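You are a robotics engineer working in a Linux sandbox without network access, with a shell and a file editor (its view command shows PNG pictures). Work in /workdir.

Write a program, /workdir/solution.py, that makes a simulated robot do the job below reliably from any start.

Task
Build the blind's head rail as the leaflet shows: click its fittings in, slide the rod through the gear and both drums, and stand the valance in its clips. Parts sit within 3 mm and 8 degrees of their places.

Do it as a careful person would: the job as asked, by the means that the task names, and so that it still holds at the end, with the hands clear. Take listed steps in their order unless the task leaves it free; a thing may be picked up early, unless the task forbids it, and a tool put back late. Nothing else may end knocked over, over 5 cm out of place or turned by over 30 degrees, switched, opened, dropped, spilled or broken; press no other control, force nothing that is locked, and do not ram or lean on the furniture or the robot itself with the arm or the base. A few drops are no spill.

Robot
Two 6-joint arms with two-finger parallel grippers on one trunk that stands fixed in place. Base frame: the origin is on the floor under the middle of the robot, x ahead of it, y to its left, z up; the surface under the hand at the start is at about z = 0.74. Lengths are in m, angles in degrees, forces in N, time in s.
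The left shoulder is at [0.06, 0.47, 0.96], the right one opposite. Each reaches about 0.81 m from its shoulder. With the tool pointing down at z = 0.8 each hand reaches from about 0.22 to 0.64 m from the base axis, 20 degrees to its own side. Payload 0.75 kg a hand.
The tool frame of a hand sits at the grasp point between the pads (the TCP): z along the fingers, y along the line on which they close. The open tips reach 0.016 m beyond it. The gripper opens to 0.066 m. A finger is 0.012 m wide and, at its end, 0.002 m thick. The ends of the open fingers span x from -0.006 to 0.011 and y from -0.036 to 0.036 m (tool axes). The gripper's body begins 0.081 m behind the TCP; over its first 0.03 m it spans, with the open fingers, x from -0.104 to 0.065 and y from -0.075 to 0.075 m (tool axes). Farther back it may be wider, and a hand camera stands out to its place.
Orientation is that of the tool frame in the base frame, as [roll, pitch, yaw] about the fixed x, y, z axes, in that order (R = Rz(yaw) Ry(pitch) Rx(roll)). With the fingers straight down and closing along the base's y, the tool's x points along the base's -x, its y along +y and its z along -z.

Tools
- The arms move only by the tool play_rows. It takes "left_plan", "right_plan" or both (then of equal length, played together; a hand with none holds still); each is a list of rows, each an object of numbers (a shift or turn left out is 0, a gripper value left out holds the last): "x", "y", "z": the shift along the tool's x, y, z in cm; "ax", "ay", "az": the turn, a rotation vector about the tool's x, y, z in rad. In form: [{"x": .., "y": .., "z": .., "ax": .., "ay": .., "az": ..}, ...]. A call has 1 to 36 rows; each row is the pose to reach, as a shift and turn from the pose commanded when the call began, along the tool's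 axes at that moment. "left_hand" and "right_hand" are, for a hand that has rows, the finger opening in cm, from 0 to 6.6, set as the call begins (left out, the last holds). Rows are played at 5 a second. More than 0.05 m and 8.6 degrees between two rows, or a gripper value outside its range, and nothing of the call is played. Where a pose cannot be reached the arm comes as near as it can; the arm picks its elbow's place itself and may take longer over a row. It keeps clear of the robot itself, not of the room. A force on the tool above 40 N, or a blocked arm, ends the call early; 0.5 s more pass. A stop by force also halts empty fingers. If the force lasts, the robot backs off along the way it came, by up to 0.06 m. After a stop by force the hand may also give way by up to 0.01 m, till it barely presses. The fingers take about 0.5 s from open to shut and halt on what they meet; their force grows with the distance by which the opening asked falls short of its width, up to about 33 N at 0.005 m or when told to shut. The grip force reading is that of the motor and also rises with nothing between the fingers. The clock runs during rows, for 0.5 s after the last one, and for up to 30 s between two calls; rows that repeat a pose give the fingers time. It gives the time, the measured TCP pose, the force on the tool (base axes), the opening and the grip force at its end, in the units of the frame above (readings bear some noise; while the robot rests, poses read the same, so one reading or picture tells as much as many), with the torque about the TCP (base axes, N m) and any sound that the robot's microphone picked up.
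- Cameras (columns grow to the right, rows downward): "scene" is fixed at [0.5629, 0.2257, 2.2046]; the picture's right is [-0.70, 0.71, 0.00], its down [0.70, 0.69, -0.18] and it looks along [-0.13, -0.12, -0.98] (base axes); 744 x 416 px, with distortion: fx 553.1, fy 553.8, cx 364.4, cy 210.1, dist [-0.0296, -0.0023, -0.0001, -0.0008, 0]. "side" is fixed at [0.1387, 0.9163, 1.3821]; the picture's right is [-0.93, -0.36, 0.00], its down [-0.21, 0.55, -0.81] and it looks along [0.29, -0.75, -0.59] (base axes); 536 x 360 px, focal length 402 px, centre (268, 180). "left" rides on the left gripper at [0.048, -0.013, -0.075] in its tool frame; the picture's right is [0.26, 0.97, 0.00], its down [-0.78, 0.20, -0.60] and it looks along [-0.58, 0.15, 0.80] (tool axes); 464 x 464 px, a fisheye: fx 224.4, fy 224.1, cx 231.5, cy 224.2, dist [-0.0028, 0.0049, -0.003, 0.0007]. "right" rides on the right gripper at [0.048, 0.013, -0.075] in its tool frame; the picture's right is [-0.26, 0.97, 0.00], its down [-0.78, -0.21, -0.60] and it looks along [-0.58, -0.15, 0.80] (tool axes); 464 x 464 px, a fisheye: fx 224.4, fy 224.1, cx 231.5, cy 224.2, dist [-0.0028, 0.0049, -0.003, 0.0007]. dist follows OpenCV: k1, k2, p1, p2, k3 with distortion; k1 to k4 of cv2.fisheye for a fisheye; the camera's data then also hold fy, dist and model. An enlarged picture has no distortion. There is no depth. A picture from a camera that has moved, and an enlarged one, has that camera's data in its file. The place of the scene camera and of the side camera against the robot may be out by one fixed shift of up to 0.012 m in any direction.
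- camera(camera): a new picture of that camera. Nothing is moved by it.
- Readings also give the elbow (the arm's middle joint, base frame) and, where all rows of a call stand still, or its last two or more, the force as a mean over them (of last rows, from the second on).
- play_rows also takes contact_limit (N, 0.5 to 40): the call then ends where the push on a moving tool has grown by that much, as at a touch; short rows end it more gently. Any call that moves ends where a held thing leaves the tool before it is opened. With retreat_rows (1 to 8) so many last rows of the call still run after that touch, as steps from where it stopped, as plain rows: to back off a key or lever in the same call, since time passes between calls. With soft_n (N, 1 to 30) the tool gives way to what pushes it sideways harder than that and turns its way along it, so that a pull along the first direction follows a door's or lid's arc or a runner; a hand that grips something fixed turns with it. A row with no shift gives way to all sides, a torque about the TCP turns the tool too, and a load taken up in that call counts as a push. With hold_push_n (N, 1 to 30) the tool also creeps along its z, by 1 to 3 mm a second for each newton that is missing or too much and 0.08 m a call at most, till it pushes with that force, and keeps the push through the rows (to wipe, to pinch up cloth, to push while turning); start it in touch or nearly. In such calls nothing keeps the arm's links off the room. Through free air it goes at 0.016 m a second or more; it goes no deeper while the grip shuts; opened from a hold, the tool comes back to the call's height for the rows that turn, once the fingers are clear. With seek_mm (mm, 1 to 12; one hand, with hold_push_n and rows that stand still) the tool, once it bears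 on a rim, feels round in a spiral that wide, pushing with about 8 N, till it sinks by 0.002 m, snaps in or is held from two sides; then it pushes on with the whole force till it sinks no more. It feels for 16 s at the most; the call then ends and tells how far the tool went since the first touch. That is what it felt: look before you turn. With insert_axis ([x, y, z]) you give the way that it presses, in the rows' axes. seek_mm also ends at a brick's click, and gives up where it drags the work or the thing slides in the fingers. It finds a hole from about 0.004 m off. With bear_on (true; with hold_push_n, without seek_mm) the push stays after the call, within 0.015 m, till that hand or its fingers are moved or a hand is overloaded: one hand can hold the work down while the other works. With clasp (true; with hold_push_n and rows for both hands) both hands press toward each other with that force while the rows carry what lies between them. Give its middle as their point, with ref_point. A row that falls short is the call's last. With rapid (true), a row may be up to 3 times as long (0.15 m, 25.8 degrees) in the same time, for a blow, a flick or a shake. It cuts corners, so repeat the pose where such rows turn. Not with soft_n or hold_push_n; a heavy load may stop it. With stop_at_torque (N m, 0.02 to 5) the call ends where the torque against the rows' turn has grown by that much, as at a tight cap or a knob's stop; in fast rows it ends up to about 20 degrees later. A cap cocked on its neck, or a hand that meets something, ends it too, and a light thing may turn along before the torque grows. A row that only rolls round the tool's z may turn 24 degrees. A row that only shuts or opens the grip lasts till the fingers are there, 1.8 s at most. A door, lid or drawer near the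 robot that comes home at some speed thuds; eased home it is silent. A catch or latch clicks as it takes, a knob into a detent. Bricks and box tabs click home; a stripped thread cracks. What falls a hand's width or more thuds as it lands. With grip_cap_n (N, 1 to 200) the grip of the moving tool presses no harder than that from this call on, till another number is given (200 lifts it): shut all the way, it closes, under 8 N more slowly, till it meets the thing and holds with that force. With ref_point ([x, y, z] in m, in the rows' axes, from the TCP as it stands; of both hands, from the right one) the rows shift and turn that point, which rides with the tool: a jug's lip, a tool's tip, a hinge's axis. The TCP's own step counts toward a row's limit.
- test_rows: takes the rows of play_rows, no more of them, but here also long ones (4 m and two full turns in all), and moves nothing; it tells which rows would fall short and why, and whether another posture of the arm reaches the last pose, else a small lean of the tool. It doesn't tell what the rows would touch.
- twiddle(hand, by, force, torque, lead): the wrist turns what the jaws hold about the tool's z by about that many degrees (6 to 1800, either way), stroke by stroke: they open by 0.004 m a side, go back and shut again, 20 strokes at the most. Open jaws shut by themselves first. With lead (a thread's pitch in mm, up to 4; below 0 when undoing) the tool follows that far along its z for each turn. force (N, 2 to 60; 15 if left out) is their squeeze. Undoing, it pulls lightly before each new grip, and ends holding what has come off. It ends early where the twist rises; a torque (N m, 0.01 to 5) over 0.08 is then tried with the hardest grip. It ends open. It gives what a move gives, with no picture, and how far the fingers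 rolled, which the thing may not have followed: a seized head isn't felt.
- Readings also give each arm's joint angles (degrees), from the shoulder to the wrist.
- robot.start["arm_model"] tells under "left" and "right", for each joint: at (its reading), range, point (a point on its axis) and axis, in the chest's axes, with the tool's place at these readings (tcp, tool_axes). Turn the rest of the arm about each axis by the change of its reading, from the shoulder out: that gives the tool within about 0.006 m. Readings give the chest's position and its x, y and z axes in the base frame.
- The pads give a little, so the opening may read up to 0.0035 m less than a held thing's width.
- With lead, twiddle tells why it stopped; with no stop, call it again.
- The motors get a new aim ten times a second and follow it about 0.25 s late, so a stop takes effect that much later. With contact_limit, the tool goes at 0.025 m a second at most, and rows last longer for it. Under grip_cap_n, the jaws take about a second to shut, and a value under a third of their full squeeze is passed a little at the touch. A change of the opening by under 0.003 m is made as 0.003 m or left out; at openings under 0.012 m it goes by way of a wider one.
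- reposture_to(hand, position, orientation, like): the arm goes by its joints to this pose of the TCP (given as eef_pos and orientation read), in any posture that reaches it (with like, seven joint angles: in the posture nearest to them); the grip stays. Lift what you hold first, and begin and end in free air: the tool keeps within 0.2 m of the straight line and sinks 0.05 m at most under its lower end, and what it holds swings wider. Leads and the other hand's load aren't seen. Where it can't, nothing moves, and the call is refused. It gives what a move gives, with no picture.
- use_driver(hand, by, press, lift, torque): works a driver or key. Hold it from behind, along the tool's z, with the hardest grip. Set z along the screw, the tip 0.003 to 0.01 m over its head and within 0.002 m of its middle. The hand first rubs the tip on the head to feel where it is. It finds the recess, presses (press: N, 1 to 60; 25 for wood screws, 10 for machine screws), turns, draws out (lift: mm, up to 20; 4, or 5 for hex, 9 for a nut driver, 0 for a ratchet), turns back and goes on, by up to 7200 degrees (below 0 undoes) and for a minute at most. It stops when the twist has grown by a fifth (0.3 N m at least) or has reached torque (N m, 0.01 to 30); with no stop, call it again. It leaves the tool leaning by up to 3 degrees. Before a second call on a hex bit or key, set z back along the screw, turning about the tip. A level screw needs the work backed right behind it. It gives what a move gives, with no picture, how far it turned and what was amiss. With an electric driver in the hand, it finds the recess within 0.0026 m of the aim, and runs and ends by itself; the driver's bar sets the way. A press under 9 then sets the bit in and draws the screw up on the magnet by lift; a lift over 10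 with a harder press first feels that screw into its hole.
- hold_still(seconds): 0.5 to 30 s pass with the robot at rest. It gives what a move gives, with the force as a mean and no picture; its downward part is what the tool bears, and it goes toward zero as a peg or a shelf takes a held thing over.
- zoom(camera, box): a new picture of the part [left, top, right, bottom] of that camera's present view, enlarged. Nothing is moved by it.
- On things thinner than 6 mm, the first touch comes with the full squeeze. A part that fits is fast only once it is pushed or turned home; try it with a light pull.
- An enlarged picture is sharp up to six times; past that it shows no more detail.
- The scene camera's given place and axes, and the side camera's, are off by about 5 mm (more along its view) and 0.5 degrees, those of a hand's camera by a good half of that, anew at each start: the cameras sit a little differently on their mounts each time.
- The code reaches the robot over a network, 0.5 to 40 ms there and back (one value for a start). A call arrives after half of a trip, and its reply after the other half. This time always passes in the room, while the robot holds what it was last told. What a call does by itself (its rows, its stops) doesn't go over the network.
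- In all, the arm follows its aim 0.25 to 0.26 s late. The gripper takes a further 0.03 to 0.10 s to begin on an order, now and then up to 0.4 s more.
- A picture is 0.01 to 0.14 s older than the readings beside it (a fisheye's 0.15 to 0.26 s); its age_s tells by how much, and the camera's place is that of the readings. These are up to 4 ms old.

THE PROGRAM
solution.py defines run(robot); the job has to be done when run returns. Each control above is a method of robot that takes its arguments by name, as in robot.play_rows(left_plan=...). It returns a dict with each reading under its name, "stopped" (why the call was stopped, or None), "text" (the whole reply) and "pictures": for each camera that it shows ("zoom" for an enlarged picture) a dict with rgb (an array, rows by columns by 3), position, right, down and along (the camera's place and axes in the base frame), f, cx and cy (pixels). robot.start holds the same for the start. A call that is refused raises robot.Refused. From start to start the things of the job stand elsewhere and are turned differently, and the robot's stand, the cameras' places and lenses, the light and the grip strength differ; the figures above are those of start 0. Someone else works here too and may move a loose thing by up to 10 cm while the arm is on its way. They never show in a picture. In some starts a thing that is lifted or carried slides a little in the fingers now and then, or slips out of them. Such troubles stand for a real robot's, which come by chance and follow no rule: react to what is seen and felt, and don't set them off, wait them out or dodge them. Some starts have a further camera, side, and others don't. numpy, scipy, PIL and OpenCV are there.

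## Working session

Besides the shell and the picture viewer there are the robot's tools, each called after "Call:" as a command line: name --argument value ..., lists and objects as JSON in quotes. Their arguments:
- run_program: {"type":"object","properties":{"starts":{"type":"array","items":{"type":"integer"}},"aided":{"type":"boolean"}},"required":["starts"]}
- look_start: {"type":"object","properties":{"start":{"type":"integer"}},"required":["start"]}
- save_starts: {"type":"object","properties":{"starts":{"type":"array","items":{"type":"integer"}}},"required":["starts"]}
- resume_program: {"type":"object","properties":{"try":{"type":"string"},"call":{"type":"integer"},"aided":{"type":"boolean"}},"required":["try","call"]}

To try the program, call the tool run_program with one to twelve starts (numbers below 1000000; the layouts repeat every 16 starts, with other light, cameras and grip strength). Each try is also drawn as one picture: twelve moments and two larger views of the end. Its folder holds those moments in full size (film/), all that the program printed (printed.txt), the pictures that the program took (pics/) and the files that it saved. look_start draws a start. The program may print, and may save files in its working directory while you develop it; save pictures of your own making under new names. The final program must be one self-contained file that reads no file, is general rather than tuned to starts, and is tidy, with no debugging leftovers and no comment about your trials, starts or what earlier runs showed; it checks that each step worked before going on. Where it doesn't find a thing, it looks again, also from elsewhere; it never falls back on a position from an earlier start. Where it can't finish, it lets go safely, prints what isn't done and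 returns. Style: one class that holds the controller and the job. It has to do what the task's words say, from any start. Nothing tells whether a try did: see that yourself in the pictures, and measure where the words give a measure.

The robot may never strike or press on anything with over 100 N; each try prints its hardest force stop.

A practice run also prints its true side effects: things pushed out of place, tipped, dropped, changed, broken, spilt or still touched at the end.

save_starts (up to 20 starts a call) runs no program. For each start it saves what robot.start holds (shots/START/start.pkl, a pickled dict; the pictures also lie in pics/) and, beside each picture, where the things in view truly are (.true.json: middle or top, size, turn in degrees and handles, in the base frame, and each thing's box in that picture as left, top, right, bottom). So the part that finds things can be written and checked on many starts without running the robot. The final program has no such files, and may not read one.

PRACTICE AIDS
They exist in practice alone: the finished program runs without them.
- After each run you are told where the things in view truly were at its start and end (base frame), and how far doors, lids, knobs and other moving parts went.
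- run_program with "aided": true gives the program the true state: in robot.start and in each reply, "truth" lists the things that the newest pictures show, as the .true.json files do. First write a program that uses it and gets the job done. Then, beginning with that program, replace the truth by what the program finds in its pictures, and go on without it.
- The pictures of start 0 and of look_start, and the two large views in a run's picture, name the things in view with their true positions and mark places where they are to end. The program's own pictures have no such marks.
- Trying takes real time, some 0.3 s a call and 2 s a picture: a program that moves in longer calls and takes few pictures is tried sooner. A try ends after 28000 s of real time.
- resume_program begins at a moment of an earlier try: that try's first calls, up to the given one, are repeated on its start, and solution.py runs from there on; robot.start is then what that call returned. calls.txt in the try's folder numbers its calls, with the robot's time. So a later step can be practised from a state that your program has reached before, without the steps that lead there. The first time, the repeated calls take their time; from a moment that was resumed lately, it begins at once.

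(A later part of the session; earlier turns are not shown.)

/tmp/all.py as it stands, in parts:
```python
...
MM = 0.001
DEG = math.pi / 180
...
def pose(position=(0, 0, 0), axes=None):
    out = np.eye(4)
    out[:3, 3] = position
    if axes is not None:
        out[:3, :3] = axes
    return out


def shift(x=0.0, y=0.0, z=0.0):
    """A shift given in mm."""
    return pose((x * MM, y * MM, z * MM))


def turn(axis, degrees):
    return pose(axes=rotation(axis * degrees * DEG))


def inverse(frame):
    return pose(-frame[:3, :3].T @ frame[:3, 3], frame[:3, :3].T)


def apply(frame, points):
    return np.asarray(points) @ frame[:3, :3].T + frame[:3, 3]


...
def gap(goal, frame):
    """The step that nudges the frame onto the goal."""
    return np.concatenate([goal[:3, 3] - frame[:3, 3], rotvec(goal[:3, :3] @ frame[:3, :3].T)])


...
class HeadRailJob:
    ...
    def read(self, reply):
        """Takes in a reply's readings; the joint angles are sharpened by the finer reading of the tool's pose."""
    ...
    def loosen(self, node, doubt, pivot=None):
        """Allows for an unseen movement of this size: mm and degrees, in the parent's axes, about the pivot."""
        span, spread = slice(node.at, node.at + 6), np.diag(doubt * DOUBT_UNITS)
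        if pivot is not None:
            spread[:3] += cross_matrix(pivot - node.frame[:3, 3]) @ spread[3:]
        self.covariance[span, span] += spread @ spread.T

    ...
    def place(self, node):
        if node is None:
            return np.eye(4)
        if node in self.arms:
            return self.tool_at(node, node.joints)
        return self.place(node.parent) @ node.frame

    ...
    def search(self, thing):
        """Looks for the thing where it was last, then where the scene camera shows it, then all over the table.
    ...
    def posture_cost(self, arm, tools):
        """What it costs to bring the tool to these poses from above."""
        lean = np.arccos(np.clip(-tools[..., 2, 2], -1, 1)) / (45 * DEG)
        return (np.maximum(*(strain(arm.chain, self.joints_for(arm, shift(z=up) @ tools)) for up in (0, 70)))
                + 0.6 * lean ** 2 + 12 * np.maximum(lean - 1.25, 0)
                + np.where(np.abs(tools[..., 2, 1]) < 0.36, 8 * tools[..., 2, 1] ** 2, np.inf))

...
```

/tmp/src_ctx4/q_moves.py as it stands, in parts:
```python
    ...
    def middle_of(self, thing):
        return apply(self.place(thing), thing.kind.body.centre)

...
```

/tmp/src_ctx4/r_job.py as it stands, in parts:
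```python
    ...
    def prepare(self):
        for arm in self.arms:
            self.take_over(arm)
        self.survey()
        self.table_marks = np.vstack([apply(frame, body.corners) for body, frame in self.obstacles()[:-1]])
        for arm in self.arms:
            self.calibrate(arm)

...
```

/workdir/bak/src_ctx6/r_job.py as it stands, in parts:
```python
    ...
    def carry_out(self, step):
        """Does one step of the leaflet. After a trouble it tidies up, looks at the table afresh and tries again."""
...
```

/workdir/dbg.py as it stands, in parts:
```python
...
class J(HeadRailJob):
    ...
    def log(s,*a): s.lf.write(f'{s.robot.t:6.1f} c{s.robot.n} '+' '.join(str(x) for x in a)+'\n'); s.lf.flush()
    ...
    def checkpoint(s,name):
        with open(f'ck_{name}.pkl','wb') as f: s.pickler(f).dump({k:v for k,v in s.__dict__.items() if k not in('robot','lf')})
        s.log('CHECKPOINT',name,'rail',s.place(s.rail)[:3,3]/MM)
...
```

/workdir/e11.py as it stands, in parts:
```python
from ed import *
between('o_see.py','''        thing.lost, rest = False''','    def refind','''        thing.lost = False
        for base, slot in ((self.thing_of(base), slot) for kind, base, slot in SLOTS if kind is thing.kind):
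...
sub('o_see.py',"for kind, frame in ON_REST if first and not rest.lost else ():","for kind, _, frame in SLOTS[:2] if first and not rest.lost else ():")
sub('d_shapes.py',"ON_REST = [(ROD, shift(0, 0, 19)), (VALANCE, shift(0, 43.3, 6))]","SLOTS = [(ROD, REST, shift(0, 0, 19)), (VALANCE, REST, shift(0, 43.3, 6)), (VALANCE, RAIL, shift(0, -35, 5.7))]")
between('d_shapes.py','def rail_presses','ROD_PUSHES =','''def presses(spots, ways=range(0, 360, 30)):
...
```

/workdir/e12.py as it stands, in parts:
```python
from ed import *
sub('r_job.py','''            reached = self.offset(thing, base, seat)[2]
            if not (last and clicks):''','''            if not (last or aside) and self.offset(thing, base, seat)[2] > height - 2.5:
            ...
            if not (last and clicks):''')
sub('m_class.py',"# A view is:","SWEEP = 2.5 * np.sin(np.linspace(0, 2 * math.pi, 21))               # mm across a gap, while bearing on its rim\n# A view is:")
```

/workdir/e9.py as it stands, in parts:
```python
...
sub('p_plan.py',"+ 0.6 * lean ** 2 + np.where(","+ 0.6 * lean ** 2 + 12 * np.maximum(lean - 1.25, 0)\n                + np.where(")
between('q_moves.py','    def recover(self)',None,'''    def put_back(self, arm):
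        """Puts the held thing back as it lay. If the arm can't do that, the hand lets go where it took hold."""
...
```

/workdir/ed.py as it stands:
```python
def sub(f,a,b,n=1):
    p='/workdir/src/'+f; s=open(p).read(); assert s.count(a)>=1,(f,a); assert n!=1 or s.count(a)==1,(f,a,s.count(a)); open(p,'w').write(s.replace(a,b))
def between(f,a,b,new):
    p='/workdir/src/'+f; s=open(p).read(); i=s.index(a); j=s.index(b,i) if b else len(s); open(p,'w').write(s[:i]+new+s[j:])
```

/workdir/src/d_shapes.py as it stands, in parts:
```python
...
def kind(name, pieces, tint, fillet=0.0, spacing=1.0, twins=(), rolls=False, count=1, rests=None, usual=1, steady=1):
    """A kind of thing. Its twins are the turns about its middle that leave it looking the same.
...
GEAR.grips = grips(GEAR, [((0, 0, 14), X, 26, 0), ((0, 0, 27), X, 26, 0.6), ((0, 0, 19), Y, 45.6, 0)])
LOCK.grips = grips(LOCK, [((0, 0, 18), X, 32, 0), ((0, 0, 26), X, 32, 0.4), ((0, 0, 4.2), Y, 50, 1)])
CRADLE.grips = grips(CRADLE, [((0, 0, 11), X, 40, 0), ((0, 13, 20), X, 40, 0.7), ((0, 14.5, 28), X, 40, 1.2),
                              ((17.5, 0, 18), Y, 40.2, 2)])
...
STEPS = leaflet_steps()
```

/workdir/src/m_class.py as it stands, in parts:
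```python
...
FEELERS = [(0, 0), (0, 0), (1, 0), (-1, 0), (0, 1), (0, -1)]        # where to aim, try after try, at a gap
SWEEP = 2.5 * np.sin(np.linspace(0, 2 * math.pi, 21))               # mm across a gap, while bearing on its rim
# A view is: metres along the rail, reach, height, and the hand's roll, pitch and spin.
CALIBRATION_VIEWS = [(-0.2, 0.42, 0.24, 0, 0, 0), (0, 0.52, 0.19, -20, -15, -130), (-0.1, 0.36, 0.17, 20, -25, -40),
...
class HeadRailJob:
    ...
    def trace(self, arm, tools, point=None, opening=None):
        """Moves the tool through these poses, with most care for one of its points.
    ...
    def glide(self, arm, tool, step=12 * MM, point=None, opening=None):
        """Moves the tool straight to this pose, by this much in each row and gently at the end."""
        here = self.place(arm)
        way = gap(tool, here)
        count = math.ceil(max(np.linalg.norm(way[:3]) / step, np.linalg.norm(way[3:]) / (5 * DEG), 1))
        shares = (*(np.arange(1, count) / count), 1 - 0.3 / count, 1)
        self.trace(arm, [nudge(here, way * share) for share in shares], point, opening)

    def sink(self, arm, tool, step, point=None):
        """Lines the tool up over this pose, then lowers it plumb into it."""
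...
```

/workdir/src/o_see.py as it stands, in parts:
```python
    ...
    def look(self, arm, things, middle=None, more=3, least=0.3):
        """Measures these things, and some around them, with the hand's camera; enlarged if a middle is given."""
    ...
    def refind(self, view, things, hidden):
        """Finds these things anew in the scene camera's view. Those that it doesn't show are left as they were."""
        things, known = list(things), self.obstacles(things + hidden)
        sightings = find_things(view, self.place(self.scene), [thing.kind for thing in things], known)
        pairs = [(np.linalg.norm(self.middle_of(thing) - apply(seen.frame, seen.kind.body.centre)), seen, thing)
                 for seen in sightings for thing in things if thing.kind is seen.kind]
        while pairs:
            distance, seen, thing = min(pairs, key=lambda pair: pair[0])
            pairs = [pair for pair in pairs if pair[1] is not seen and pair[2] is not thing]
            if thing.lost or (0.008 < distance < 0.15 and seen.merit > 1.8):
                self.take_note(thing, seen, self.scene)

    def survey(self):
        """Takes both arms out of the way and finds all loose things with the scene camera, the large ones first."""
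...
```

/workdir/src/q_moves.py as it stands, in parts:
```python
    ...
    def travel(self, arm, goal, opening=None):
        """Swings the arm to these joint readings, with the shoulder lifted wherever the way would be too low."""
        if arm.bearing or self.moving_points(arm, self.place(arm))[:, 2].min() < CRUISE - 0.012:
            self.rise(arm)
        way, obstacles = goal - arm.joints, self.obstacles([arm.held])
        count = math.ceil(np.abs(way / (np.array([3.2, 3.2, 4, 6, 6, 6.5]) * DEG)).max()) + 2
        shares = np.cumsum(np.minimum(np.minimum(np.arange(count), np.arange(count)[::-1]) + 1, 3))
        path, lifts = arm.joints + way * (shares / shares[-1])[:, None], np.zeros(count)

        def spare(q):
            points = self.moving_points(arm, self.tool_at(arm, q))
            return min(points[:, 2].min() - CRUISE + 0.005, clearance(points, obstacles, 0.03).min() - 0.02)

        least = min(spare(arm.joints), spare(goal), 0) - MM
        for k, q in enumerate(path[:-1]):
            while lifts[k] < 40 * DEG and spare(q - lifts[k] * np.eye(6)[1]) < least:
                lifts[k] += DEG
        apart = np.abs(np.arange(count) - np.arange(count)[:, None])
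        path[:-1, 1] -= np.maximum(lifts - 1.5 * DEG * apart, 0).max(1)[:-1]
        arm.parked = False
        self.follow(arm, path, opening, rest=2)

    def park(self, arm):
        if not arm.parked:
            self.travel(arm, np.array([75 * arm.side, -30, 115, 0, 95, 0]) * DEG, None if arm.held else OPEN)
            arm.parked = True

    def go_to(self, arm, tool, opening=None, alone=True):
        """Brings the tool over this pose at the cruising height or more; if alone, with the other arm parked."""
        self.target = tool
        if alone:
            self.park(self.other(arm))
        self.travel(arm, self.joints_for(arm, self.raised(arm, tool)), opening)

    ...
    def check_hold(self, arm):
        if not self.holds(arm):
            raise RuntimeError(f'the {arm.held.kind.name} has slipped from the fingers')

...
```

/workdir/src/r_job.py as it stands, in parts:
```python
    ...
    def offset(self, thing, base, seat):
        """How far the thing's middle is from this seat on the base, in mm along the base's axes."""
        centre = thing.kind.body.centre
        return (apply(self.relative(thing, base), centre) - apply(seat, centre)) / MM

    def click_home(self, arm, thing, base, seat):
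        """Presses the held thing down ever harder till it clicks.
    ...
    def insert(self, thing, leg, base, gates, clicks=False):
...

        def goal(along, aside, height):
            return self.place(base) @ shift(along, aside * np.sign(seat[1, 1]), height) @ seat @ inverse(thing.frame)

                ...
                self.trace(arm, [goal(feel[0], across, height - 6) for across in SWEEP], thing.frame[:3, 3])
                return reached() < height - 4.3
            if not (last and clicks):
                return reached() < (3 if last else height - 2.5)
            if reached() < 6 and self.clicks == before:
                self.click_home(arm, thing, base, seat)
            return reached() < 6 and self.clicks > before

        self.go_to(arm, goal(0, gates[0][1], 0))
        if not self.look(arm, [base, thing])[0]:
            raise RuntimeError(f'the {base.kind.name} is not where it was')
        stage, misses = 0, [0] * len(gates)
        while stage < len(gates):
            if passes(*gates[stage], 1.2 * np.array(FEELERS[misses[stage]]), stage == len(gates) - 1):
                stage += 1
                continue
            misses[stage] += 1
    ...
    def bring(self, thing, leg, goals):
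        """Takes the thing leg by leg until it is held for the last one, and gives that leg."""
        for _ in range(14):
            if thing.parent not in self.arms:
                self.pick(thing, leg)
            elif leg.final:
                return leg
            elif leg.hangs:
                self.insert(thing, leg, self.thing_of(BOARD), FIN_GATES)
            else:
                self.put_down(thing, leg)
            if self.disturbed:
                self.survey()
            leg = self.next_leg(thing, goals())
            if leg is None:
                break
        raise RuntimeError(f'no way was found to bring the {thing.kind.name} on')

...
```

View /workdir/v/m.png

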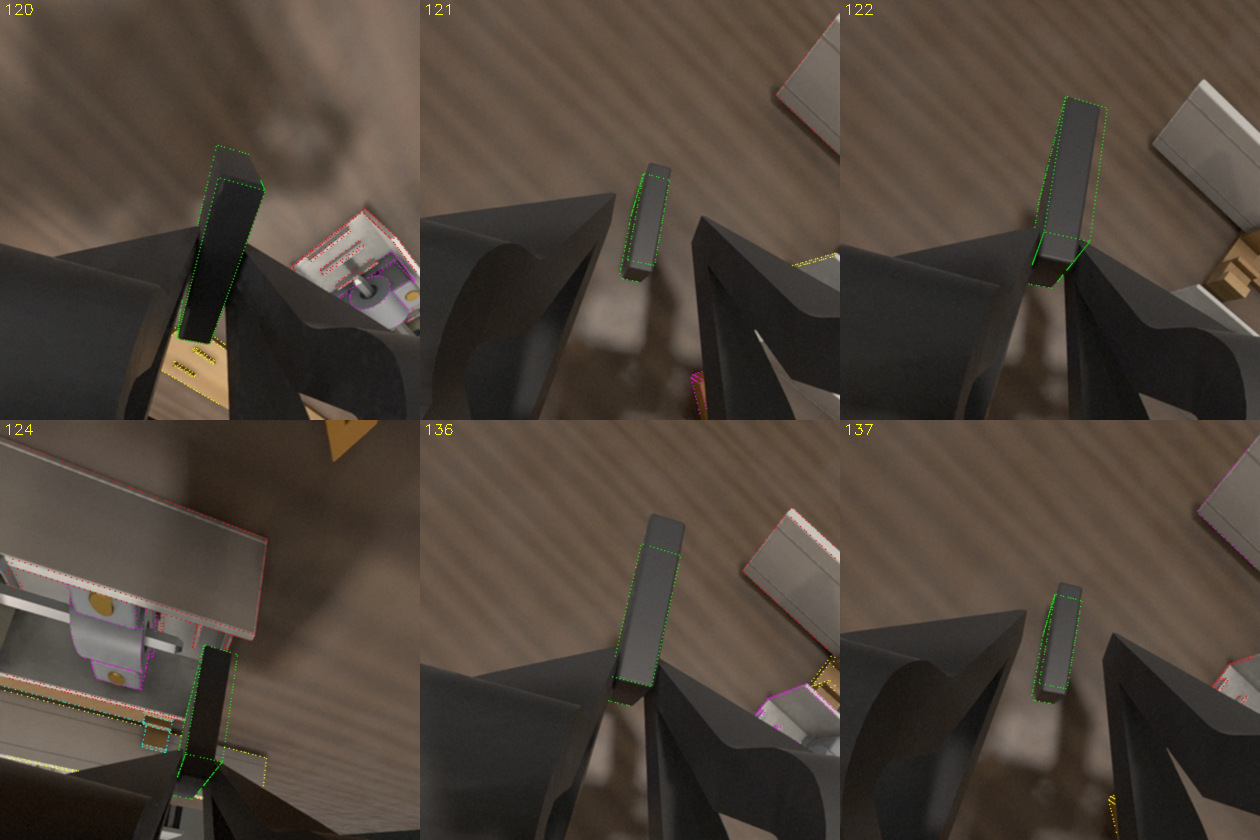

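```bash
cd /workdir && sed -n '261,316p;375,470p' runs/036_start105/log.txt | cut -c1-120 | grep -v -E "sink|fingers 2"
```

```text
 663.7 c326 CHECKPOINT s8 rail [417.  110.1 740.2]
 663.7 c326 SURVEY
 681.4 c339   lost []
 681.4 c339 PICK plat right w51 o66 tw0 final0 cost3.6 [ 450.1 -315.   745.5] z [ 5.6 -2.4 -7.9]
 705.3 c342   look75 plat80[-0.4  1.6 -0.9]
 715.2 c349   fingers 0.0 -> 49.8
 718.1 c351   look76 plat89[ 1.2 -0.   1.1]
 718.1 c351   in hand [-1.1 -0.4  1.8  0.1  2.4 -0.1]
 718.1 c351 PUT plat [260. -50. 740.]
 727.2 c353   look77 plat81[-0.1 -0.3  0.2] rail54[ 1.5 -0.3  0.6] boar81 clip78
 732.9 c356   fingers 65.8 -> 65.8
 735.4 c357 PICK plat left w11 o27 tw0 final1 cost0.5 [260.  -50.  758.3] z [ -0.   0. -10.]
 756.9 c362   look78 plat57[ 2.2 -0.5 -0.2] clip71[ 0.5 -1.3  0. ] boar75 clip81
 763.5 c366   fingers 0.0 -> 9.9
 766.4 c368   look79 plat65[-0.3 -0.3  0.1]
 766.4 c368   in hand [-1.   0.1 -2.1 -0.3  0.6  0.4]
 766.4 c368 INSERT plat on rail release16 z [  0.1  -0.1 -10. ]
 776.0 c371   SHIFT plat held [-0.1 -0.1  5.4  0.  -0.2 -0.2]
 776.0 c371   look80 rail74[ 0.1 -0.   0.1] plat56[ 0.  -0.  -0.1] cove62 gear56 rest85
 778.2 c373   look81 plat63[ 0.  0. -0.] rail64[ 1.2 -0.2  0.7] gear46 rod73
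 784.0 c377   offset [-0.5  1.  33.4] [0.4 0.2 0.1]
 785.7 c379   SHIFT plat held [ 8.3  0.2 -3.1 -0.3 20.5 -0. ]
 785.7 c379   look82 plat56[-0.5  0.   0.4] rail59[-0.5  0.4 -0.4] gear46 rod58
 785.7 c379   offset [ 0.1  3.4 27.3] [-19.3  -0.1  -0. ]
 788.1 c381   look83 plat73[-0.7 -0.   0.2] rail78[-0.5  0.2  0. ] gear58 rest74 rod39
 794.0 c385   offset [-0.3  1.6 33.8] [ 0.2 -0.2 -0.2]
 796.0 c387   SHIFT plat held [ 5.4  0.2 -7.9 -0.4 20.2  0.1]
 796.0 c387   look84 plat71[-0.7  0.   0.3] rail74[ 1.1 -0.1 -0.2] gear53 rest86 rod45
 796.0 c387   offset [ 0.   3.6 27.7] [-18.7  -0.3  -0.3]
 799.5 c389   look85 plat68[-2.  -0.2  0.4] rail72[ 0.5 -0.  -0. ] gear55 rest69 rod43
 803.9 c392   offset [-1.5 -0.8 28.8] [-0.5  0.4  0.1]
 805.7 c394   look86 plat59[-0.  0.  0.] rail78[ 0.6 -0.   0.2] gear66 vala77
 807.7 c395   offset [0.7 2.2 5.8] [ 0.8 -0.1  0.2]
 809.6 c396   bear 22 [-0.1 -0.  -0.1  0.   0.1 -0.2]
 812.5 c398   bear 30 [-0.1  0.2 -0.4  0.1  0.  -0.2]
 815.4 c400   bear 36 [-0.5  0.2 -0.5  0.2  0.2 -0. ]
 816.3 c401   offset [0.6 0.9 6.3] [ 0.3  0.1 -0.2]
 817.6 c403   look87 plat61[-0.6 -0.   0.1] rail75[-0.3 -0.2  0.4] gear62 vala79
 823.2 c407   offset [-0.7  3.5  6.3] [ 0.8 -0.8  0.4]
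 824.6 c409   look88 plat56[-0.8 -0.   0.1] rail73[-0.8 -1.5 -0. ] gear74 vala75
 830.5 c413   offset [0.6 2.2 7.2] [ 0.9 -0.6 -0.1]
 831.8 c415   look89 plat22[ 0.  0. -0.] rail81[ 2.3 -0.3 -0.5] gear64
 836.1 c418   offset [0.7 4.3 7.7] [ 1.5 -0.3  0.1]
 836.1 c418 TROUBLE the end plate does not go in
 840.1 c420 PUT plat [277.8 -46.7 759.3]
 850.0 c423   look90 plat76[0.4 0.3 0.5] clip71[ 0.3 -0.1  0.1] boar76 clip87
1025.9 c520 TROUBLE it does not click this way up
1029.9 c522 PUT plat [282.7 -45.3 784.7]
1038.0 c525   SHIFT plat held [ 0.9 -0.4 -2.8 -0.6 -3.7  0.1]
1038.0 c525   look106 plat75[-0.  -0.1  0. ] boar81[-1.2  1.3  0.3] clip71 rest66
1047.2 c530 INSPECT plat [293.7 -43.6 740. ]
1068.9 c535   look107 rail58[ 0.3 -1.2  1.7] rest66[ 1.1 -0.7  1.9] vala59
1068.9 c537   -> False
1068.9 c537 SURVEY
1080.7 c549   NOTE plat [293.7 -43.6 770.1] -> [302.8 -43.6 758.3] up [-0. -0.  1.] m5.2
1080.7 c549   lost []
1080.7 c549 INSPECT plat [302.8 -43.6 758.3]
1096.2 c552   look108 rail59[0.5 0.1 0.9] rest62[ 0.4 -0.3  1. ] vala63
1096.2 c554   NOTE plat [302.8 -43.7 758.3] -> [302.3 -43.2 758.4] up [ 0. -0.  1.] m1.6
1096.2 c555   look109 plat40[-0.4  0.1  0.3] rail61[-0.2 -0.3  0.2] rest47 vala70
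1096.2 c555   -> True
1096.2 c555 PICK plat right w51 o66 tw0 final0 cost5.5 [ 494.4 -135.4  745.5] z [ 1.3  0.2 -9.9]
1122.2 c557   look110 plat59[-0.2  0.4 -0.9] rail67[ 0.6  0.3 -0.7] vala81 lock52
1127.5 c560   fingers 0.0 -> 49.8
1130.4 c562   look111 plat72[0.7 0.1 0.5]
1130.4 c562   in hand [ 0.3 -0.  -0.1 -0.2 -0.8 -0.1]
1130.4 c562 PUT plat [ 437.2 -206.3  745.5]
1145.7 c565   SHIFT plat held [-0.3 -0.   0.7 -0.2  2.8  0. ]
1145.7 c565   look112 plat78[-0. -0.  0.] rail55[-0.3 -0.7 -0.8]
1154.8 c571   fingers 65.8 -> 65.8
1157.6 c572 PICK plat right w51 o66 tw0 final0 cost3.8 [ 420.  -200.   745.5] z [ 5.7 -2.1 -7.9]
1169.0 c575   look113 plat76[-0.6  0.5 -0.8] rail68[-0.5  1.1 -0.1]
1176.5 c580   fingers 0.0 -> 49.8
1179.4 c582   look114 plat78[0.  0.2 0.1]
1179.4 c582   in hand [-1.  -0.   0.7  0.8  0.8 -0.2]
1179.4 c582 PUT plat [ 260. -110.  740.]
1186.3 c584   look115 plat67[ 0.2 -0.1 -0.1] clip74[ 0.4 -0.2 -0.4] plat86
1191.9 c587   fingers 65.8 -> 65.8
1194.5 c588 PICK plat left w11 o27 tw0 final1 cost0.8 [ 260.  -110.   758.3] z [-0.9 -2.4 -9.7]
1215.2 c593   look116 plat58[ 2.1  0.9 -1. ] clip68[ 0.5  0.7 -1.1] plat66
1221.5 c597   fingers 0.0 -> 9.9
1224.5 c599   look117 plat73[ 0.4  1.9 -0.3]
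1224.5 c599   in hand [ 0.7  0.1 -3.6 -0.3 -2.6  0.1]
1224.5 c599 INSERT plat on rail release13 z [-3.  -0.  -9.5]
1230.1 c601   look118 rail81[ 0.6  0.2 -0.3] plat64[-0.5 -0.1  0.2] cove61 boar80 gear39
1232.4 c603   look119 plat73[-0.4  0.   0.2] rail68[-0.1  0.1  0.2] gear50 rod49
1237.7 c607   offset [ 0.2  0.8 34.1] [-0.4 -0.6 -0.3]
1242.8 c608   offset [-0.2  0.6 33. ] [-0.2 -0.   0. ]
1244.4 c610   look120 plat70[-1.4  0.   0.6] rail62[-0.2  0.   0.7] gear53 rod51
1247.7 c612   offset [-0.6 -0.3 33.3] [-0.  -0.2 -0.1]
1249.4 c614   SHIFT plat held [ 6.3  0.2 -1.3 -0.5 21.5 -0.4]
1249.4 c614   look121 plat71[-0.  0.  0.] rail65[ 0.   0.3 -0.4] gear48 rod38
1249.4 c614   offset [-0.4  3.1 27. ] [-21.3  -0.1  -0. ]
1251.9 c616   look122 plat70[-0.3 -0.   0.2] rail75[ 0.6 -0.7  0.7] gear52 rod56
1257.7 c620   offset [-1.   0.8 32.8] [-0.1 -0.5  0. ]
1259.4 c622   SHIFT plat held [ 4.7  0.1 -6.9 -0.2 18.9  0.1]
1259.4 c622   look123 plat66[-0.6 -0.   0.4] rail76[ 1.7 -0.7  0.5] gear52 rod55
1259.4 c622   offset [-0.5  3.5 28.2] [-18.2   0.   -0.5]
1262.6 c624   look124 plat72[-0.4 -0.   0.1] rail78[-0.1 -0.5 -1. ] gear57 rest67 rod46
1268.6 c628   offset [-0.1  2.4 32.4] [ 0.2 -0.1  0.1]
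1270.3 c630   SHIFT plat held [ 0.7 -0.1 -3.3  0.1  2.5  0.3]
1270.3 c630   look125 plat64[-0.1 -0.1  0.1] rail82[ 0.9 -1.3  1.3] gear60 rod67 vala67
1276.3 c634   offset [1.6 2.8 3.9] [ 0.6 -0.4 -0.1]
1278.2 c635   bear 22 [-0.5  0.3 -0.1  0.1  0.2 -0.1]
1281.1 c637   bear 30 [-0.5  0.6 -0.5 -0.2  0.1  0.1]
1284.1 c639   bear 36 [-0.2  0.3 -0.6  0.1  0.2 -0.1]
1285.2 c640   offset [0.5 1.8 4. ] [-0.1 -0.6 -0.3]
1286.5 c642   look126 plat60[-0.2  0.   0.1] rail82[0.2 0.  0.2] gear60 vala84
1292.2 c646   offset [-0.4  2.1  2.8] [ 0.4 -0.4 -0.4]
1294.2 c647   bear 22 [-0.4  0.2 -0.1  0.4  0.1 -0.1]
1297.1 c649   bear 30 [-1.2  0.5 -1.   0.3  0.2 -0.4]
1300.1 c651   bear 36 [-0.9  0.5 -0.8  0.  -0.1 -0.5]
1301.1 c652   offset [-1.6  1.   3.7] [ 0.2 -0.  -1.4]
1302.5 c654   look127 plat59[-0.5 -0.   0.8] rail80[-0.9  1.3  0.6] gear61 vala86
1308.2 c658   offset [0.1 1.2 3.6] [ 0.6 -0.5 -0. ]
1310.2 c659   bear 22 [-0.4  0.2 -0.3  0.4  0.  -0.2]
1313.3 c661   bear 30 [-1.   0.3 -1.1  0.1  0.1 -0.3]
1316.1 c663   bear 36 [-0.4  0.  -1.   0.1  0.1 -0.1]
1317.1 c664   offset [-0.2  0.9  4.1] [ 0.1 -0.  -0.7]
1318.4 c666   look128 plat63[-0.5 -0.   0.2] rail82[0.2 0.2 0.1] gear57 vala88
1324.0 c670   offset [0.2 3.6 3.6] [ 0.8 -0.4 -0.2]
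1326.0 c671   bear 22 [-0.3  0.2 -0.1  0.2  0.1 -0.3]
1328.9 c673   bear 30 [-0.3  0.3 -0.6  0.   0.2 -0.2]
1331.8 c675   bear 36 [-0.2  0.3 -0.5  0.1  0.1 -0.2]
1332.8 c676   offset [-0.4  3.4  4. ] [ 0.2 -0.2 -1.3]
1332.8 c676 TROUBLE the end plate does not go in
1336.9 c678 PUT plat [ 258.2 -119.4  761.8]
```

```bash
cd /workdir && cat i4.py; cat x13.py; cat x11.py; sed -n '603,626p' runs/036_start105/log.txt | cut -c1-120
```

```text
import glob,re,numpy as np,collections
G={'gear':(37,4.5),'lock':(37,4.5),'crad':(37,4.5),'plat':(37,4.5),'clip':(38,13),'vala':(38,17)}
rows=collections.defaultdict(list); rows2=collections.defaultdict(list)
for f in sorted(glob.glob('runs/03*/log.txt')):
    L=open(f).read().splitlines()
    for i,l in enumerate(L):
        m=re.search(r'INSERT (\w+) on (\w+) ',l)
        if m and m[1] in G:
            g=G[m[1]] if m[2]=='rail' else (34,8); stage=0; prev=None
            for j,k in enumerate(L[i+1:]):
                if 'seated' in k or 'TROUBLE' in k: break
                o=re.search(r'c(\d+) +offset \[([^\]]*)\]',k)
                if o and ' sink ' in L[i+j]:
                    z=float(o[2].split()[2])
                    if stage==0:
                        rows[m[1],m[2]].append(z-g[0]+6)
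                        if z<g[0]-2.5: stage=1
                        elif f[5:8]=='034': break
                    else: rows2[m[1],m[2]].append(z-g[1])
for k,v in rows.items(): print(k,len(v),np.histogram(v,[-9,-1,0,1,1.5,2,2.5,3,3.5,4,5,6,9,30])[0])
print()
for k,v in rows2.items(): print(k,len(v),np.histogram(v,[-30,-2,0,2,3,4,5,6,8,12,40])[0])
def run(robot):
    j=J(robot); t0=time.time()
    try:
        j.prepare(); j.checkpoint('prep')
        for k in (9,10): j.carry_out(STEPS[k]); j.checkpoint(f's{k}')
        for arm in j.arms: j.park(arm)
        j.log('DONE')
    except Exception: j.log(traceback.format_exc())
    j.log('real',time.time()-t0,'cpu',time.process_time())
class K(J):
    def tell(s,tag):
        try:
            s.robot.camera(camera='scene'); T=s.robot.truth; T=T['things'] if isinstance(T,dict) else T; T={t['name']:t for t in T}
            r,v=T['head rail'],T['valance']; d=(np.array(v['centre'])-r['centre'])/MM; a=r['yaw']*DEG
            s.log('TRUTH',tag,np.array([d[0]*math.cos(a)+d[1]*math.sin(a),-d[0]*math.sin(a)+d[1]*math.cos(a),d[2]]),'belief',s.relative(s.thing_of(VALANCE),s.rail)[:3,3]/MM)
        except Exception as e: s.log('no truth',repr(e))
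    def watch_end(s,v):
        b=v.frame.copy(); r=super().watch_end(v); R=s.relative_rates(v,s.rail); s.log('END',r,gap(v.frame,b)/DOUBT_UNITS,'sd',np.sqrt(np.diag(R@s.covariance@R.T))[:3]/MM); s.tell('end'); return r
    def insert(s,thing,leg,*a):
        if thing.kind is VALANCE and s.err0:
            e,s.err0=s.err0,0; good=inverse(s.place(s.rail))@leg.frame; leg.frame=s.place(s.rail)@shift(e)@good
            r=super().insert(thing,leg,*a); thing.frame=shift(-e)@thing.frame; s.log('INJECTED',e); return r
        return super().insert(thing,leg,*a)
def run(robot):
    j=K(robot); t0=time.time(); j.err0=[0,17,-17,4,-4,9,-9,0][int(abs(robot.start['left_eef_pos'][0])*1e4)%8]
    try:
        j.prepare(); j.checkpoint('prep')
        for k,step in list(enumerate(STEPS))[11:]: j.carry_out(step); j.checkpoint(f's{k}')
        for arm in j.arms: j.park(arm)
        j.log('DONE')
    except Exception: j.log(traceback.format_exc())
    j.log('real',time.time()-t0,'cpu',time.process_time())
1838.0 c902   look165 clip29[0.8 0.1 0. ] rail67[1.6 0.4 0.5] boar61 gear59
1838.0 c902 TROUBLE the valance clip is not where it was
1840.9 c904 INSPECT clip [311.8 280.9 740. ]
1846.7 c906   look166 rail60[-0.5  0.  -0.6] boar67[-0.3  0.1 -0.3] rest66
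1846.7 c908   -> False
1846.7 c908 SURVEY
1857.2 c920   NOTE clip [311.8 280.9 752.9] -> [312.3 282.  750.8] up [ 1.   0.2 -0.1] m5.1
1857.2 c920   lost []
1857.2 c920 INSPECT clip [312.3 282.  750.8]
1870.1 c923   look167 rail61[-0.7  0.4 -0.4] boar66[-0.5  0.5 -0. ] rest67
1870.1 c925   -> False
1870.1 c925 INSPECT clip [300. 225. 740.]
1874.4 c927   look168 rail62[-0.  -0.3  0.3] boar67[ 0.1 -0.3  0.2] vala80
1874.4 c929   NOTE clip [312.3 282.  750.8] -> [314.5 279.7 750.5] up [ 1.   0.1 -0.1] m2.8
1874.4 c930   look169 clip54[-0.2  0.   0.3] rail60[-0.1  0.1 -0.1] boar71 rest74
1874.4 c930   -> True
1874.4 c930 PICK clip left w9 o19 tw0 final0 cost4.4 [314.4 279.6 750.5] z [-1.1 -6.6 -7.4]
1887.6 c932   look170 clip38[-0.8  0.4 -0. ] boar55[-0.8  0.6 -0.9] rail83
1895.1 c937   sink 4 [-1.3  2.8 17.7] -> [-1.7  0.3 -1.1 -0.5  0.4 -0.5] 0.5
1897.8 c939   fingers 0.0 -> 12.2
1898.9 c940   fingers 19.4 -> 19.2
1898.9 c940 TROUBLE the fingers missed the valance clip
1903.0 c942 INSPECT clip [314.2 279.6 740. ]
1908.1 c944   look171 rail60[ 0.2 -0.7  0.1] boar68[ 0.3 -0.7  0.1] rest66
```

```bash
cd /workdir && cat > i5.py <<'E'
import glob,re,sys,numpy as np,collections
pat=sys.argv[1]
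rows=collections.defaultdict(list)
for f in sorted(glob.glob(f'runs/{pat}*/log.txt')):
    L=open(f).read().splitlines()
    for i,l in enumerate(L):
        m=re.search(r'INSERT (\w+) on (\w+) ',l)
        if m:
            looks=0; end='?'; turned=0
            for k in L[i+1:]:
                if 'seated' in k: end='ok'; break
                if 'TROUBLE' in k: end='flip' if 'this way up' in k else 'fail'; break
                looks+=bool(re.search(r' look\d',k))
                s=re.search(r'SHIFT \w+ held \[([^\]]*)\]',k)
                if s and abs(float(s[1].split()[4]))>6: turned+=1
            rows[m[1],m[2]].append((looks-(end=='ok'),end,turned))
for k,v in rows.items(): print(k,len(v),'looks',sorted(collections.Counter(x[0] for x in v).items()),dict(collections.Counter(x[1] for x in v)),'turned',sum(x[2]>0 for x in v))
E
python3 i5.py 036; echo; python3 i5.py 035; echo; python3 i5.py 033
```

```text
('gear', 'rail') 12 looks [(3, 12)] {'ok': 12} turned 0
('lock', 'rail') 12 looks [(3, 12)] {'ok': 12} turned 0
('crad', 'rail') 26 looks [(3, 23), (4, 1), (8, 2)] {'ok': 24, 'fail': 2} turned 0
('drum', 'rail') 24 looks [(2, 23), (3, 1)] {'ok': 24} turned 0
('cove', 'rail') 24 looks [(2, 24)] {'ok': 24} turned 0
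('plat', 'rail') 39 looks [(3, 28), (5, 3), (6, 2), (8, 1), (10, 1), (11, 2), (13, 2)] {'ok': 24, 'flip': 11, 'fail': 4} turned 5
('clip', 'boar') 14 looks [(3, 14)] {'ok': 14} turned 0
('clip', 'rail') 35 looks [(3, 35)] {'ok': 35} turned 0
('vala', 'rail') 10 looks [(3, 10)] {'ok': 10} turned 0

('plat', 'rail') 21 looks [(3, 16), (4, 5)] {'ok': 12, 'flip': 9} turned 0

('gear', 'rail') 12 looks [(3, 12)] {'ok': 12} turned 0
('lock', 'rail') 12 looks [(3, 11), (4, 1)] {'ok': 12} turned 1
('crad', 'rail') 24 looks [(3, 22), (4, 2)] {'ok': 24} turned 0
('drum', 'rail') 24 looks [(2, 23), (3, 1)] {'ok': 24} turned 0
('cove', 'rail') 24 looks [(2, 24)] {'ok': 24} turned 0
('plat', 'rail') 42 looks [(3, 25), (4, 7), (5, 4), (7, 4), (8, 1), (10, 1)] {'ok': 24, 'flip': 14, 'fail': 4} turned 2
('clip', 'boar') 10 looks [(3, 9), (4, 1)] {'ok': 10} turned 0
('clip', 'rail') 36 looks [(3, 36)] {'ok': 36} turned 0
('vala', 'rail') 12 looks [(3, 12)] {'ok': 12} turned 0
```

```bash
cd /workdir && cat > i6.py <<'E'
import glob,re,sys,numpy as np,collections
rows=collections.defaultdict(list)
for f in sorted(glob.glob(f'runs/03[3-6]*/log.txt')):
    L=open(f).read().splitlines()
    for i,l in enumerate(L):
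        m=re.search(r'INSERT (gear|lock|crad|plat) on (\w+) ',l)
        if m:
            j=next(j for j in range(i,len(L)) if ' offset ' in L[j] or 'TROUBLE' in L[j])
            if 'TROUBLE' in L[j]: continue
            z=lambda k: float(re.search(r'offset \[([^\]]*)\]',k)[1].split()[2])
            rows[m[1]].append((round(z(L[j]),1),round(z(L[j+1]),1) if ' offset ' in L[j+1] else None))
for k,v in rows.items(): print(k,len(v),'over 32.5:',[x for x in v if x[0]>32.5])
E
python3 i6.py
```

```text
gear 24 over 32.5: [(32.9, None), (34.3, 28.3)]
lock 24 over 32.5: [(32.8, None), (34.3, 30.4)]
crad 50 over 32.5: [(34.0, None), (35.0, None), (36.5, None), (34.1, None), (34.1, None), (35.7, 28.6), (33.0, None), (36.2, 31.0), (36.0, 30.8), (32.8, None), (32.7, None), (33.1, None)]
plat 126 over 32.5: [(35.9, None), (34.7, None), (36.3, None), (35.6, None), (34.7, None), (36.2, None), (37.1, None), (36.8, None), (36.1, None), (35.5, None), (36.8, None), (36.1, None), (35.4, None), (36.4, None), (32.8, None), (35.6, None), (35.0, None), (33.0, None), (35.3, 29.2), (35.5, 35.5), (35.6, 26.9), (36.8, 36.8), (34.7, 33.1), (34.5, 34.5), (35.9, 35.7), (36.6, 31.1), (34.8, 34.5), (35.7, 35.7), (33.4, None), (34.9, 34.9), (32.9, None), (36.7, 36.8), (36.6, 29.2), (36.3, 29.5), (33.1, None), (33.2, None), (35.6, 31.5), (36.6, 36.8), (33.2, None), (37.0, 36.6), (33.4, None), (33.7, None), (34.1, 33.0), (34.2, 34.1), (36.6, 30.8), (35.9, 35.7), (36.6, 36.7), (35.3, 30.0), (36.0, 30.9)]
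```

```bash
cd /workdir && cat src/c_arm.py | sed -n '1,85p'; cat runs/036*/calls.log | grep -E "^(left|right)_joint angles" | awk -F'[][,]' '{print int(($3+100)/5)*5-100}' | sort -n | uniq -c | head -8
```

```text
# ---------------------------------------------------------------- the arms: turning base, shoulder, elbow, ball wrist

USED_JOINTS = [0, 1, 3, 4, 5, 6]
FRICTION = np.array([0.30, 0.58, 0.40, 0.10, 0.10, 0.35]) * DEG     # how far a moving joint trails its aim
GIVE = np.array([1.33, 0.21, 0.24, 0.90, 0.45, 5.00]) * DEG         # how far a joint yields to 1 N m
DOWN = pose(axes=np.diag([-1.0, 1.0, -1.0]))


def arm_chain(model, chest):
    """An arm's measures, with joint angles that count in the same sense on both sides."""
    points, side = np.array(model['point']), math.copysign(1, model['axis'][0][2])
    signs, upper = np.array([side, 1, 1, side, 1, side]), points[3] - points[1]
    limits = np.array(model['range'])[USED_JOINTS] * signs[:, None] * DEG
    return Record(signs=signs, shoulder=np.asarray(chest) + points[1], upper=np.linalg.norm(upper),
                  fore=np.linalg.norm(points[5] - points[3]), hand=np.linalg.norm(model['tcp'] - points[5]),
                  kink=math.atan2(upper @ np.cross(model['axis'][1], Z), upper[2]) - model['at'][1] * DEG,
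                  low=limits.min(1), high=limits.max(1))


def spin_y(angle):
    c, s = math.cos(angle), math.sin(angle)
    return np.array([[c, 0, s], [0, 1, 0], [-s, 0, c]])


def spin_z(angle):
    c, s = math.cos(angle), math.sin(angle)
    return np.array([[c, -s, 0], [s, c, 0], [0, 0, 1]])


def links(chain, q):
    """The tool's pose, and for each joint its axis and a point on it."""
    base = spin_z(q[0])
    elbow = chain.shoulder + (base @ spin_y(q[1] + chain.kink))[:, 2] * chain.upper
    fore = base @ spin_y(q[1] + q[2])
    wrist = elbow + fore[:, 2] * chain.fore
    rolled = fore @ spin_z(q[3])
    tool = rolled @ spin_y(q[4]) @ spin_z(q[5])
    axes = np.array([Z, base[:, 1], base[:, 1], fore[:, 2], rolled[:, 1], tool[:, 2]])
    points = np.array([chain.shoulder, chain.shoulder, elbow, wrist, wrist, wrist])
    return pose(wrist + tool[:, 2] * chain.hand, tool), axes, points


def forward(chain, q):
    return links(chain, q)[0]


def joint_rates(chain, q, point):
    """How each joint nudges a frame at this point that rides on the tool."""
    _, axes, points = links(chain, q)
    return np.vstack([np.cross(axes, point - points).T, axes.T])


def solve_joints(chain, tools):
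    """The joints for tool poses, elbow up and wrist bent down, limits aside. Out of reach, the arm is stretched."""
    x, y, z = np.moveaxis(tools[..., :3, 3] - tools[..., :3, 2] * chain.hand - chain.shoulder, -1, 0)
    cosine = (x * x + y * y + z * z - chain.upper ** 2 - chain.fore ** 2) / (2 * chain.upper * chain.fore)
    swing, bend = np.arctan2(y, x), np.arccos(np.clip(cosine, -1, 1))
    lean = np.arctan2(np.hypot(x, y), z) - np.arctan2(np.sin(bend), chain.upper / chain.fore + np.cos(bend))
    (c0, c1), (s0, s1) = np.cos([swing, lean + bend])[..., None], np.sin([swing, lean + bend])[..., None]
    out, up = c0 * tools[..., 0, :3] + s0 * tools[..., 1, :3], tools[..., 2, :3]
    u, v, w = c1 * out - s1 * up, c0 * tools[..., 1, :3] - s0 * tools[..., 0, :3], s1 * out + c1 * up
    return np.stack([swing, lean - chain.kink, bend + chain.kink, np.arctan2(v[..., 2], u[..., 2]),
                     np.arccos(np.clip(w[..., 2], -1, 1)), np.arctan2(w[..., 1], -w[..., 0])], -1)


def strain(chain, q):
    """How awkward these postures are; infinite for those that leave no room to correct."""
    low, high = chain.low + 8 * DEG, chain.high - 8 * DEG
    low[[0, 2, 4]], high[:2] = (-100 * DEG, 16 * DEG + chain.kink, 13 * DEG), (100 * DEG, chain.high[1] - 2.5 * DEG)
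    spare = np.minimum(q - low, high - q).min(-1)
    cost = np.maximum(1 - spare / (22 * DEG), 0) ** 2 + np.maximum(1 - spare / (4 * DEG), 0)
    return np.where(spare > 0, cost, np.inf)


def sag(chain, q):
    """How far the arm's own weight bends each joint past its aim."""
    tool, axes, points = links(chain, q)
    shoulder, _, elbow, wrist = points[:4]
    hand = wrist + 0.105 * tool[:3, 2] - 0.007 * tool[:3, 0]
    weights = np.array([[0, 0, 0], [5.6, 5.0, 4.9], [0, 5.0, 4.9], [0, 0, 4.9], [0, 0, 4.9], [0, 0, 4.9]])
    centres = np.array([shoulder + 0.67 * (elbow - shoulder), elbow + 0.62 * (wrist - elbow), hand])
    levers = weights @ centres - weights.sum(1, keepdims=True) * points
    return GIVE * (axes[:, 1] * levers[:, 0] - axes[:, 0] * levers[:, 1])
      2 -70
      3 -65
      3 -60
      1 -45
   3955 -35
   3465 -30
     70 -25
     58 -20
```

```bash
cd /workdir && cat > e1.py <<'E'
from ed import *
sub('q_moves.py',"""            while lifts[k] < 40 * DEG and spare(q - lifts[k] * np.eye(6)[1]) < least:
                lifts[k] += DEG
        apart = np.abs(np.arange(count) - np.arange(count)[:, None])
        path[:-1, 1] -= np.maximum(lifts - 1.5 * DEG * apart, 0).max(1)[:-1]
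""","""            while lifts[k] < 30 * DEG and spare(q - lifts[k] * np.eye(6)[1]) < least:
                lifts[k] += DEG
        apart = np.abs(np.arange(count) - np.arange(count)[:, None])
        lifts = np.minimum((lifts - 1.5 * DEG * apart).max(1), path[:, 1] - SHOULDER_BACK)
        path[:-1, 1] -= np.maximum(lifts, 0)[:-1]
""")
sub('c_arm.py',"DOWN = pose(","SHOULDER_BACK = -35 * DEG                                           # farther back, the upper arm meets its own base\nDOWN = pose(")
sub('r_job.py',"""            if self.disturbed:
                self.survey()
            leg = self.next_leg""","""            if self.disturbed and not thing.kind.long:
                self.survey()
            leg = self.next_leg""")
sub('d_shapes.py',"[((0, 0, 11), X, 40, 0),","[((0, 0, 13), X, 40, 0),")
sub('d_shapes.py',"((0, 0, 4.2), Y, 50, 1)","((0, 0, 6.5), Y, 50, 1)")
sub('o_see.py',"""        pairs = [(np.linalg.norm(self.middle_of(thing) - apply(seen.frame, seen.kind.body.centre)), seen, thing)
""","""        pairs = [(math.dist(self.middle_of(thing)[:2], apply(seen.frame, seen.kind.body.centre)[:2]), seen, thing)
""")
sub('m_class.py',"""SWEEP = 2.5 * np.sin(np.linspace(0, 2 * math.pi, 21))               # mm across a gap, while bearing on its rim
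""","""# A part that fills the rail's width goes in one corner first, comes up against that wall, and is straightened along it.
# A row is: mm across the rail, mm above the rim, and degrees of tilt.
CORNER_FIRST = np.vstack([(-2.5, 9, -10), np.linspace((-2.5, 0, -10), (2.2, 0, -10), 6),
                          np.linspace((2.2, -0.5, -9), (2.2, -3, -4), 4), np.linspace((2, -4, -3), (0.6, -6.5, 0), 3)])
""")
between('r_job.py',"        def goal(along, aside, height):","        self.go_to(arm, goal(0, gates[0][1], 0))",'''        def goal(along, aside, height, tilt=0):
            above = self.place(base) @ shift(along, aside * np.sign(seat[1, 1]), height)
            return above @ seat @ turn(X, tilt) @ inverse(thing.frame)

        def reached():
            return self.offset(thing, base, seat)[2]

        def passes(height, aside, feel, last):
            def tools(way):
                return [goal(feel[0], feel[1] + aside + across, height + up, tilt) for across, up, tilt in way]

            ways = ([[(0, 5, 0), (0, -1 - height if last else -6, 0)]] if last or aside
                    else [CORNER_FIRST, CORNER_FIRST * (-1, 1, -1)])
            way = min(ways, key=lambda way: self.posture_cost(arm, tools(way)[1]))
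            self.glide(arm, tools(way)[0], 8 * MM, thing.frame[:3, 3])
            self.check_hold(arm)
            self.look(arm, [thing, base], None if thing.kind.long else self.middle_of(thing) - 0.015 * Z)
            if np.linalg.norm(gap(tools(way)[0], self.place(arm))[3:]) > 10 * DEG:
                return False
            self.sink(arm, tools(way)[1], 3 * MM, thing.frame[:3, 3])
            if len(way) > 2:
                self.trace(arm, tools(way)[2:], thing.frame[:3, 3])
                self.loosen(base, (1, 1, 0, 0, 0, 0.2))
            if not (last and clicks):
                return reached() < (3 if last else height - 2.5)
            if reached() < 6 and self.clicks == before:
                self.click_home(arm, thing, base, seat)
            return reached() < 6 and self.clicks > before

''')
E
cat ed.py; python3 e1.py && sed -n '28,85p' src/r_job.py; cat > x14.py <<'E'
def run(robot):
    j=J(robot); t0=time.time()
    try:
        j.prepare(); j.checkpoint('prep')
        for k in (0,1,2,3,9,10): j.carry_out(STEPS[k]); j.checkpoint(f's{k}')
        for arm in j.arms: j.park(arm)
        j.log('DONE')
    except Exception: j.log(traceback.format_exc())
    j.log('real',time.time()-t0,'cpu',time.process_time())
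E
python3 mk.py dbg.py x14.py
```

```text
def sub(f,a,b,n=1):
    p='/workdir/src/'+f; s=open(p).read(); assert s.count(a)>=1,(f,a); assert n!=1 or s.count(a)==1,(f,a,s.count(a)); open(p,'w').write(s.replace(a,b))
def between(f,a,b,new):
    p='/workdir/src/'+f; s=open(p).read(); i=s.index(a); j=s.index(b,i) if b else len(s); open(p,'w').write(s[:i]+new+s[j:])
            thing.frame, arm.way_back.frame = (frame @ PLATE.twins[1] for frame in (thing.frame, arm.way_back.frame))
            self.loosen(base, (2, 2, 0, 0, 0, 0.5))
            raise RuntimeError('it does not click this way up')

    def insert(self, thing, leg, base, gates, clicks=False):
        """Lowers the held thing onto the base gate by gate, lets go, and tells whether it shows in its seat.

        Where it catches, it is lifted, measured anew and tried again; from the top, if it has turned in the fingers.
        """
        arm, seat, before = leg.arm, inverse(self.place(base)) @ leg.frame, self.clicks

        def goal(along, aside, height, tilt=0):
            above = self.place(base) @ shift(along, aside * np.sign(seat[1, 1]), height)
            return above @ seat @ turn(X, tilt) @ inverse(thing.frame)

        def reached():
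            return self.offset(thing, base, seat)[2]

        def passes(height, aside, feel, last):
            def tools(way):
                return [goal(feel[0], feel[1] + aside + across, height + up, tilt) for across, up, tilt in way]

            ways = ([[(0, 5, 0), (0, -1 - height if last else -6, 0)]] if last or aside
                    else [CORNER_FIRST, CORNER_FIRST * (-1, 1, -1)])
            way = min(ways, key=lambda way: self.posture_cost(arm, tools(way)[1]))
            self.glide(arm, tools(way)[0], 8 * MM, thing.frame[:3, 3])
            self.check_hold(arm)
            self.look(arm, [thing, base], None if thing.kind.long else self.middle_of(thing) - 0.015 * Z)
            if np.linalg.norm(gap(tools(way)[0], self.place(arm))[3:]) > 10 * DEG:
                return False
            self.sink(arm, tools(way)[1], 3 * MM, thing.frame[:3, 3])
            if len(way) > 2:
                self.trace(arm, tools(way)[2:], thing.frame[:3, 3])
                self.loosen(base, (1, 1, 0, 0, 0, 0.2))
            if not (last and clicks):
                return reached() < (3 if last else height - 2.5)
            if reached() < 6 and self.clicks == before:
                self.click_home(arm, thing, base, seat)
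            return reached() < 6 and self.clicks > before

        self.go_to(arm, goal(0, gates[0][1], 0))
        if not self.look(arm, [base, thing])[0]:
            raise RuntimeError(f'the {base.kind.name} is not where it was')
        stage, misses = 0, [0] * len(gates)
        while stage < len(gates):
            if passes(*gates[stage], 1.2 * np.array(FEELERS[misses[stage]]), stage == len(gates) - 1):
                stage += 1
                continue
            misses[stage] += 1
            if misses[stage] == len(FEELERS):
                raise RuntimeError(f'the {thing.kind.name} does not go in')
            if reached() > gates[stage][0] + 4.5:
                stage = 0
            self.loosen(base, (1, 1, 0, 0, 0, 0.2))
            self.loosen(thing, (1, 0.1, 1, 0.5, 0.1 / thing.kind.body.radius, 0.5), TIP[:3, 3])
        self.let_go(arm, leg.release)
        self.loosen(base, (0.5, 0.5, 0, 0, 0, 0.15))
        seat = shift(z=-DRUM_DROP * (thing.kind is DRUM)) @ seat
```

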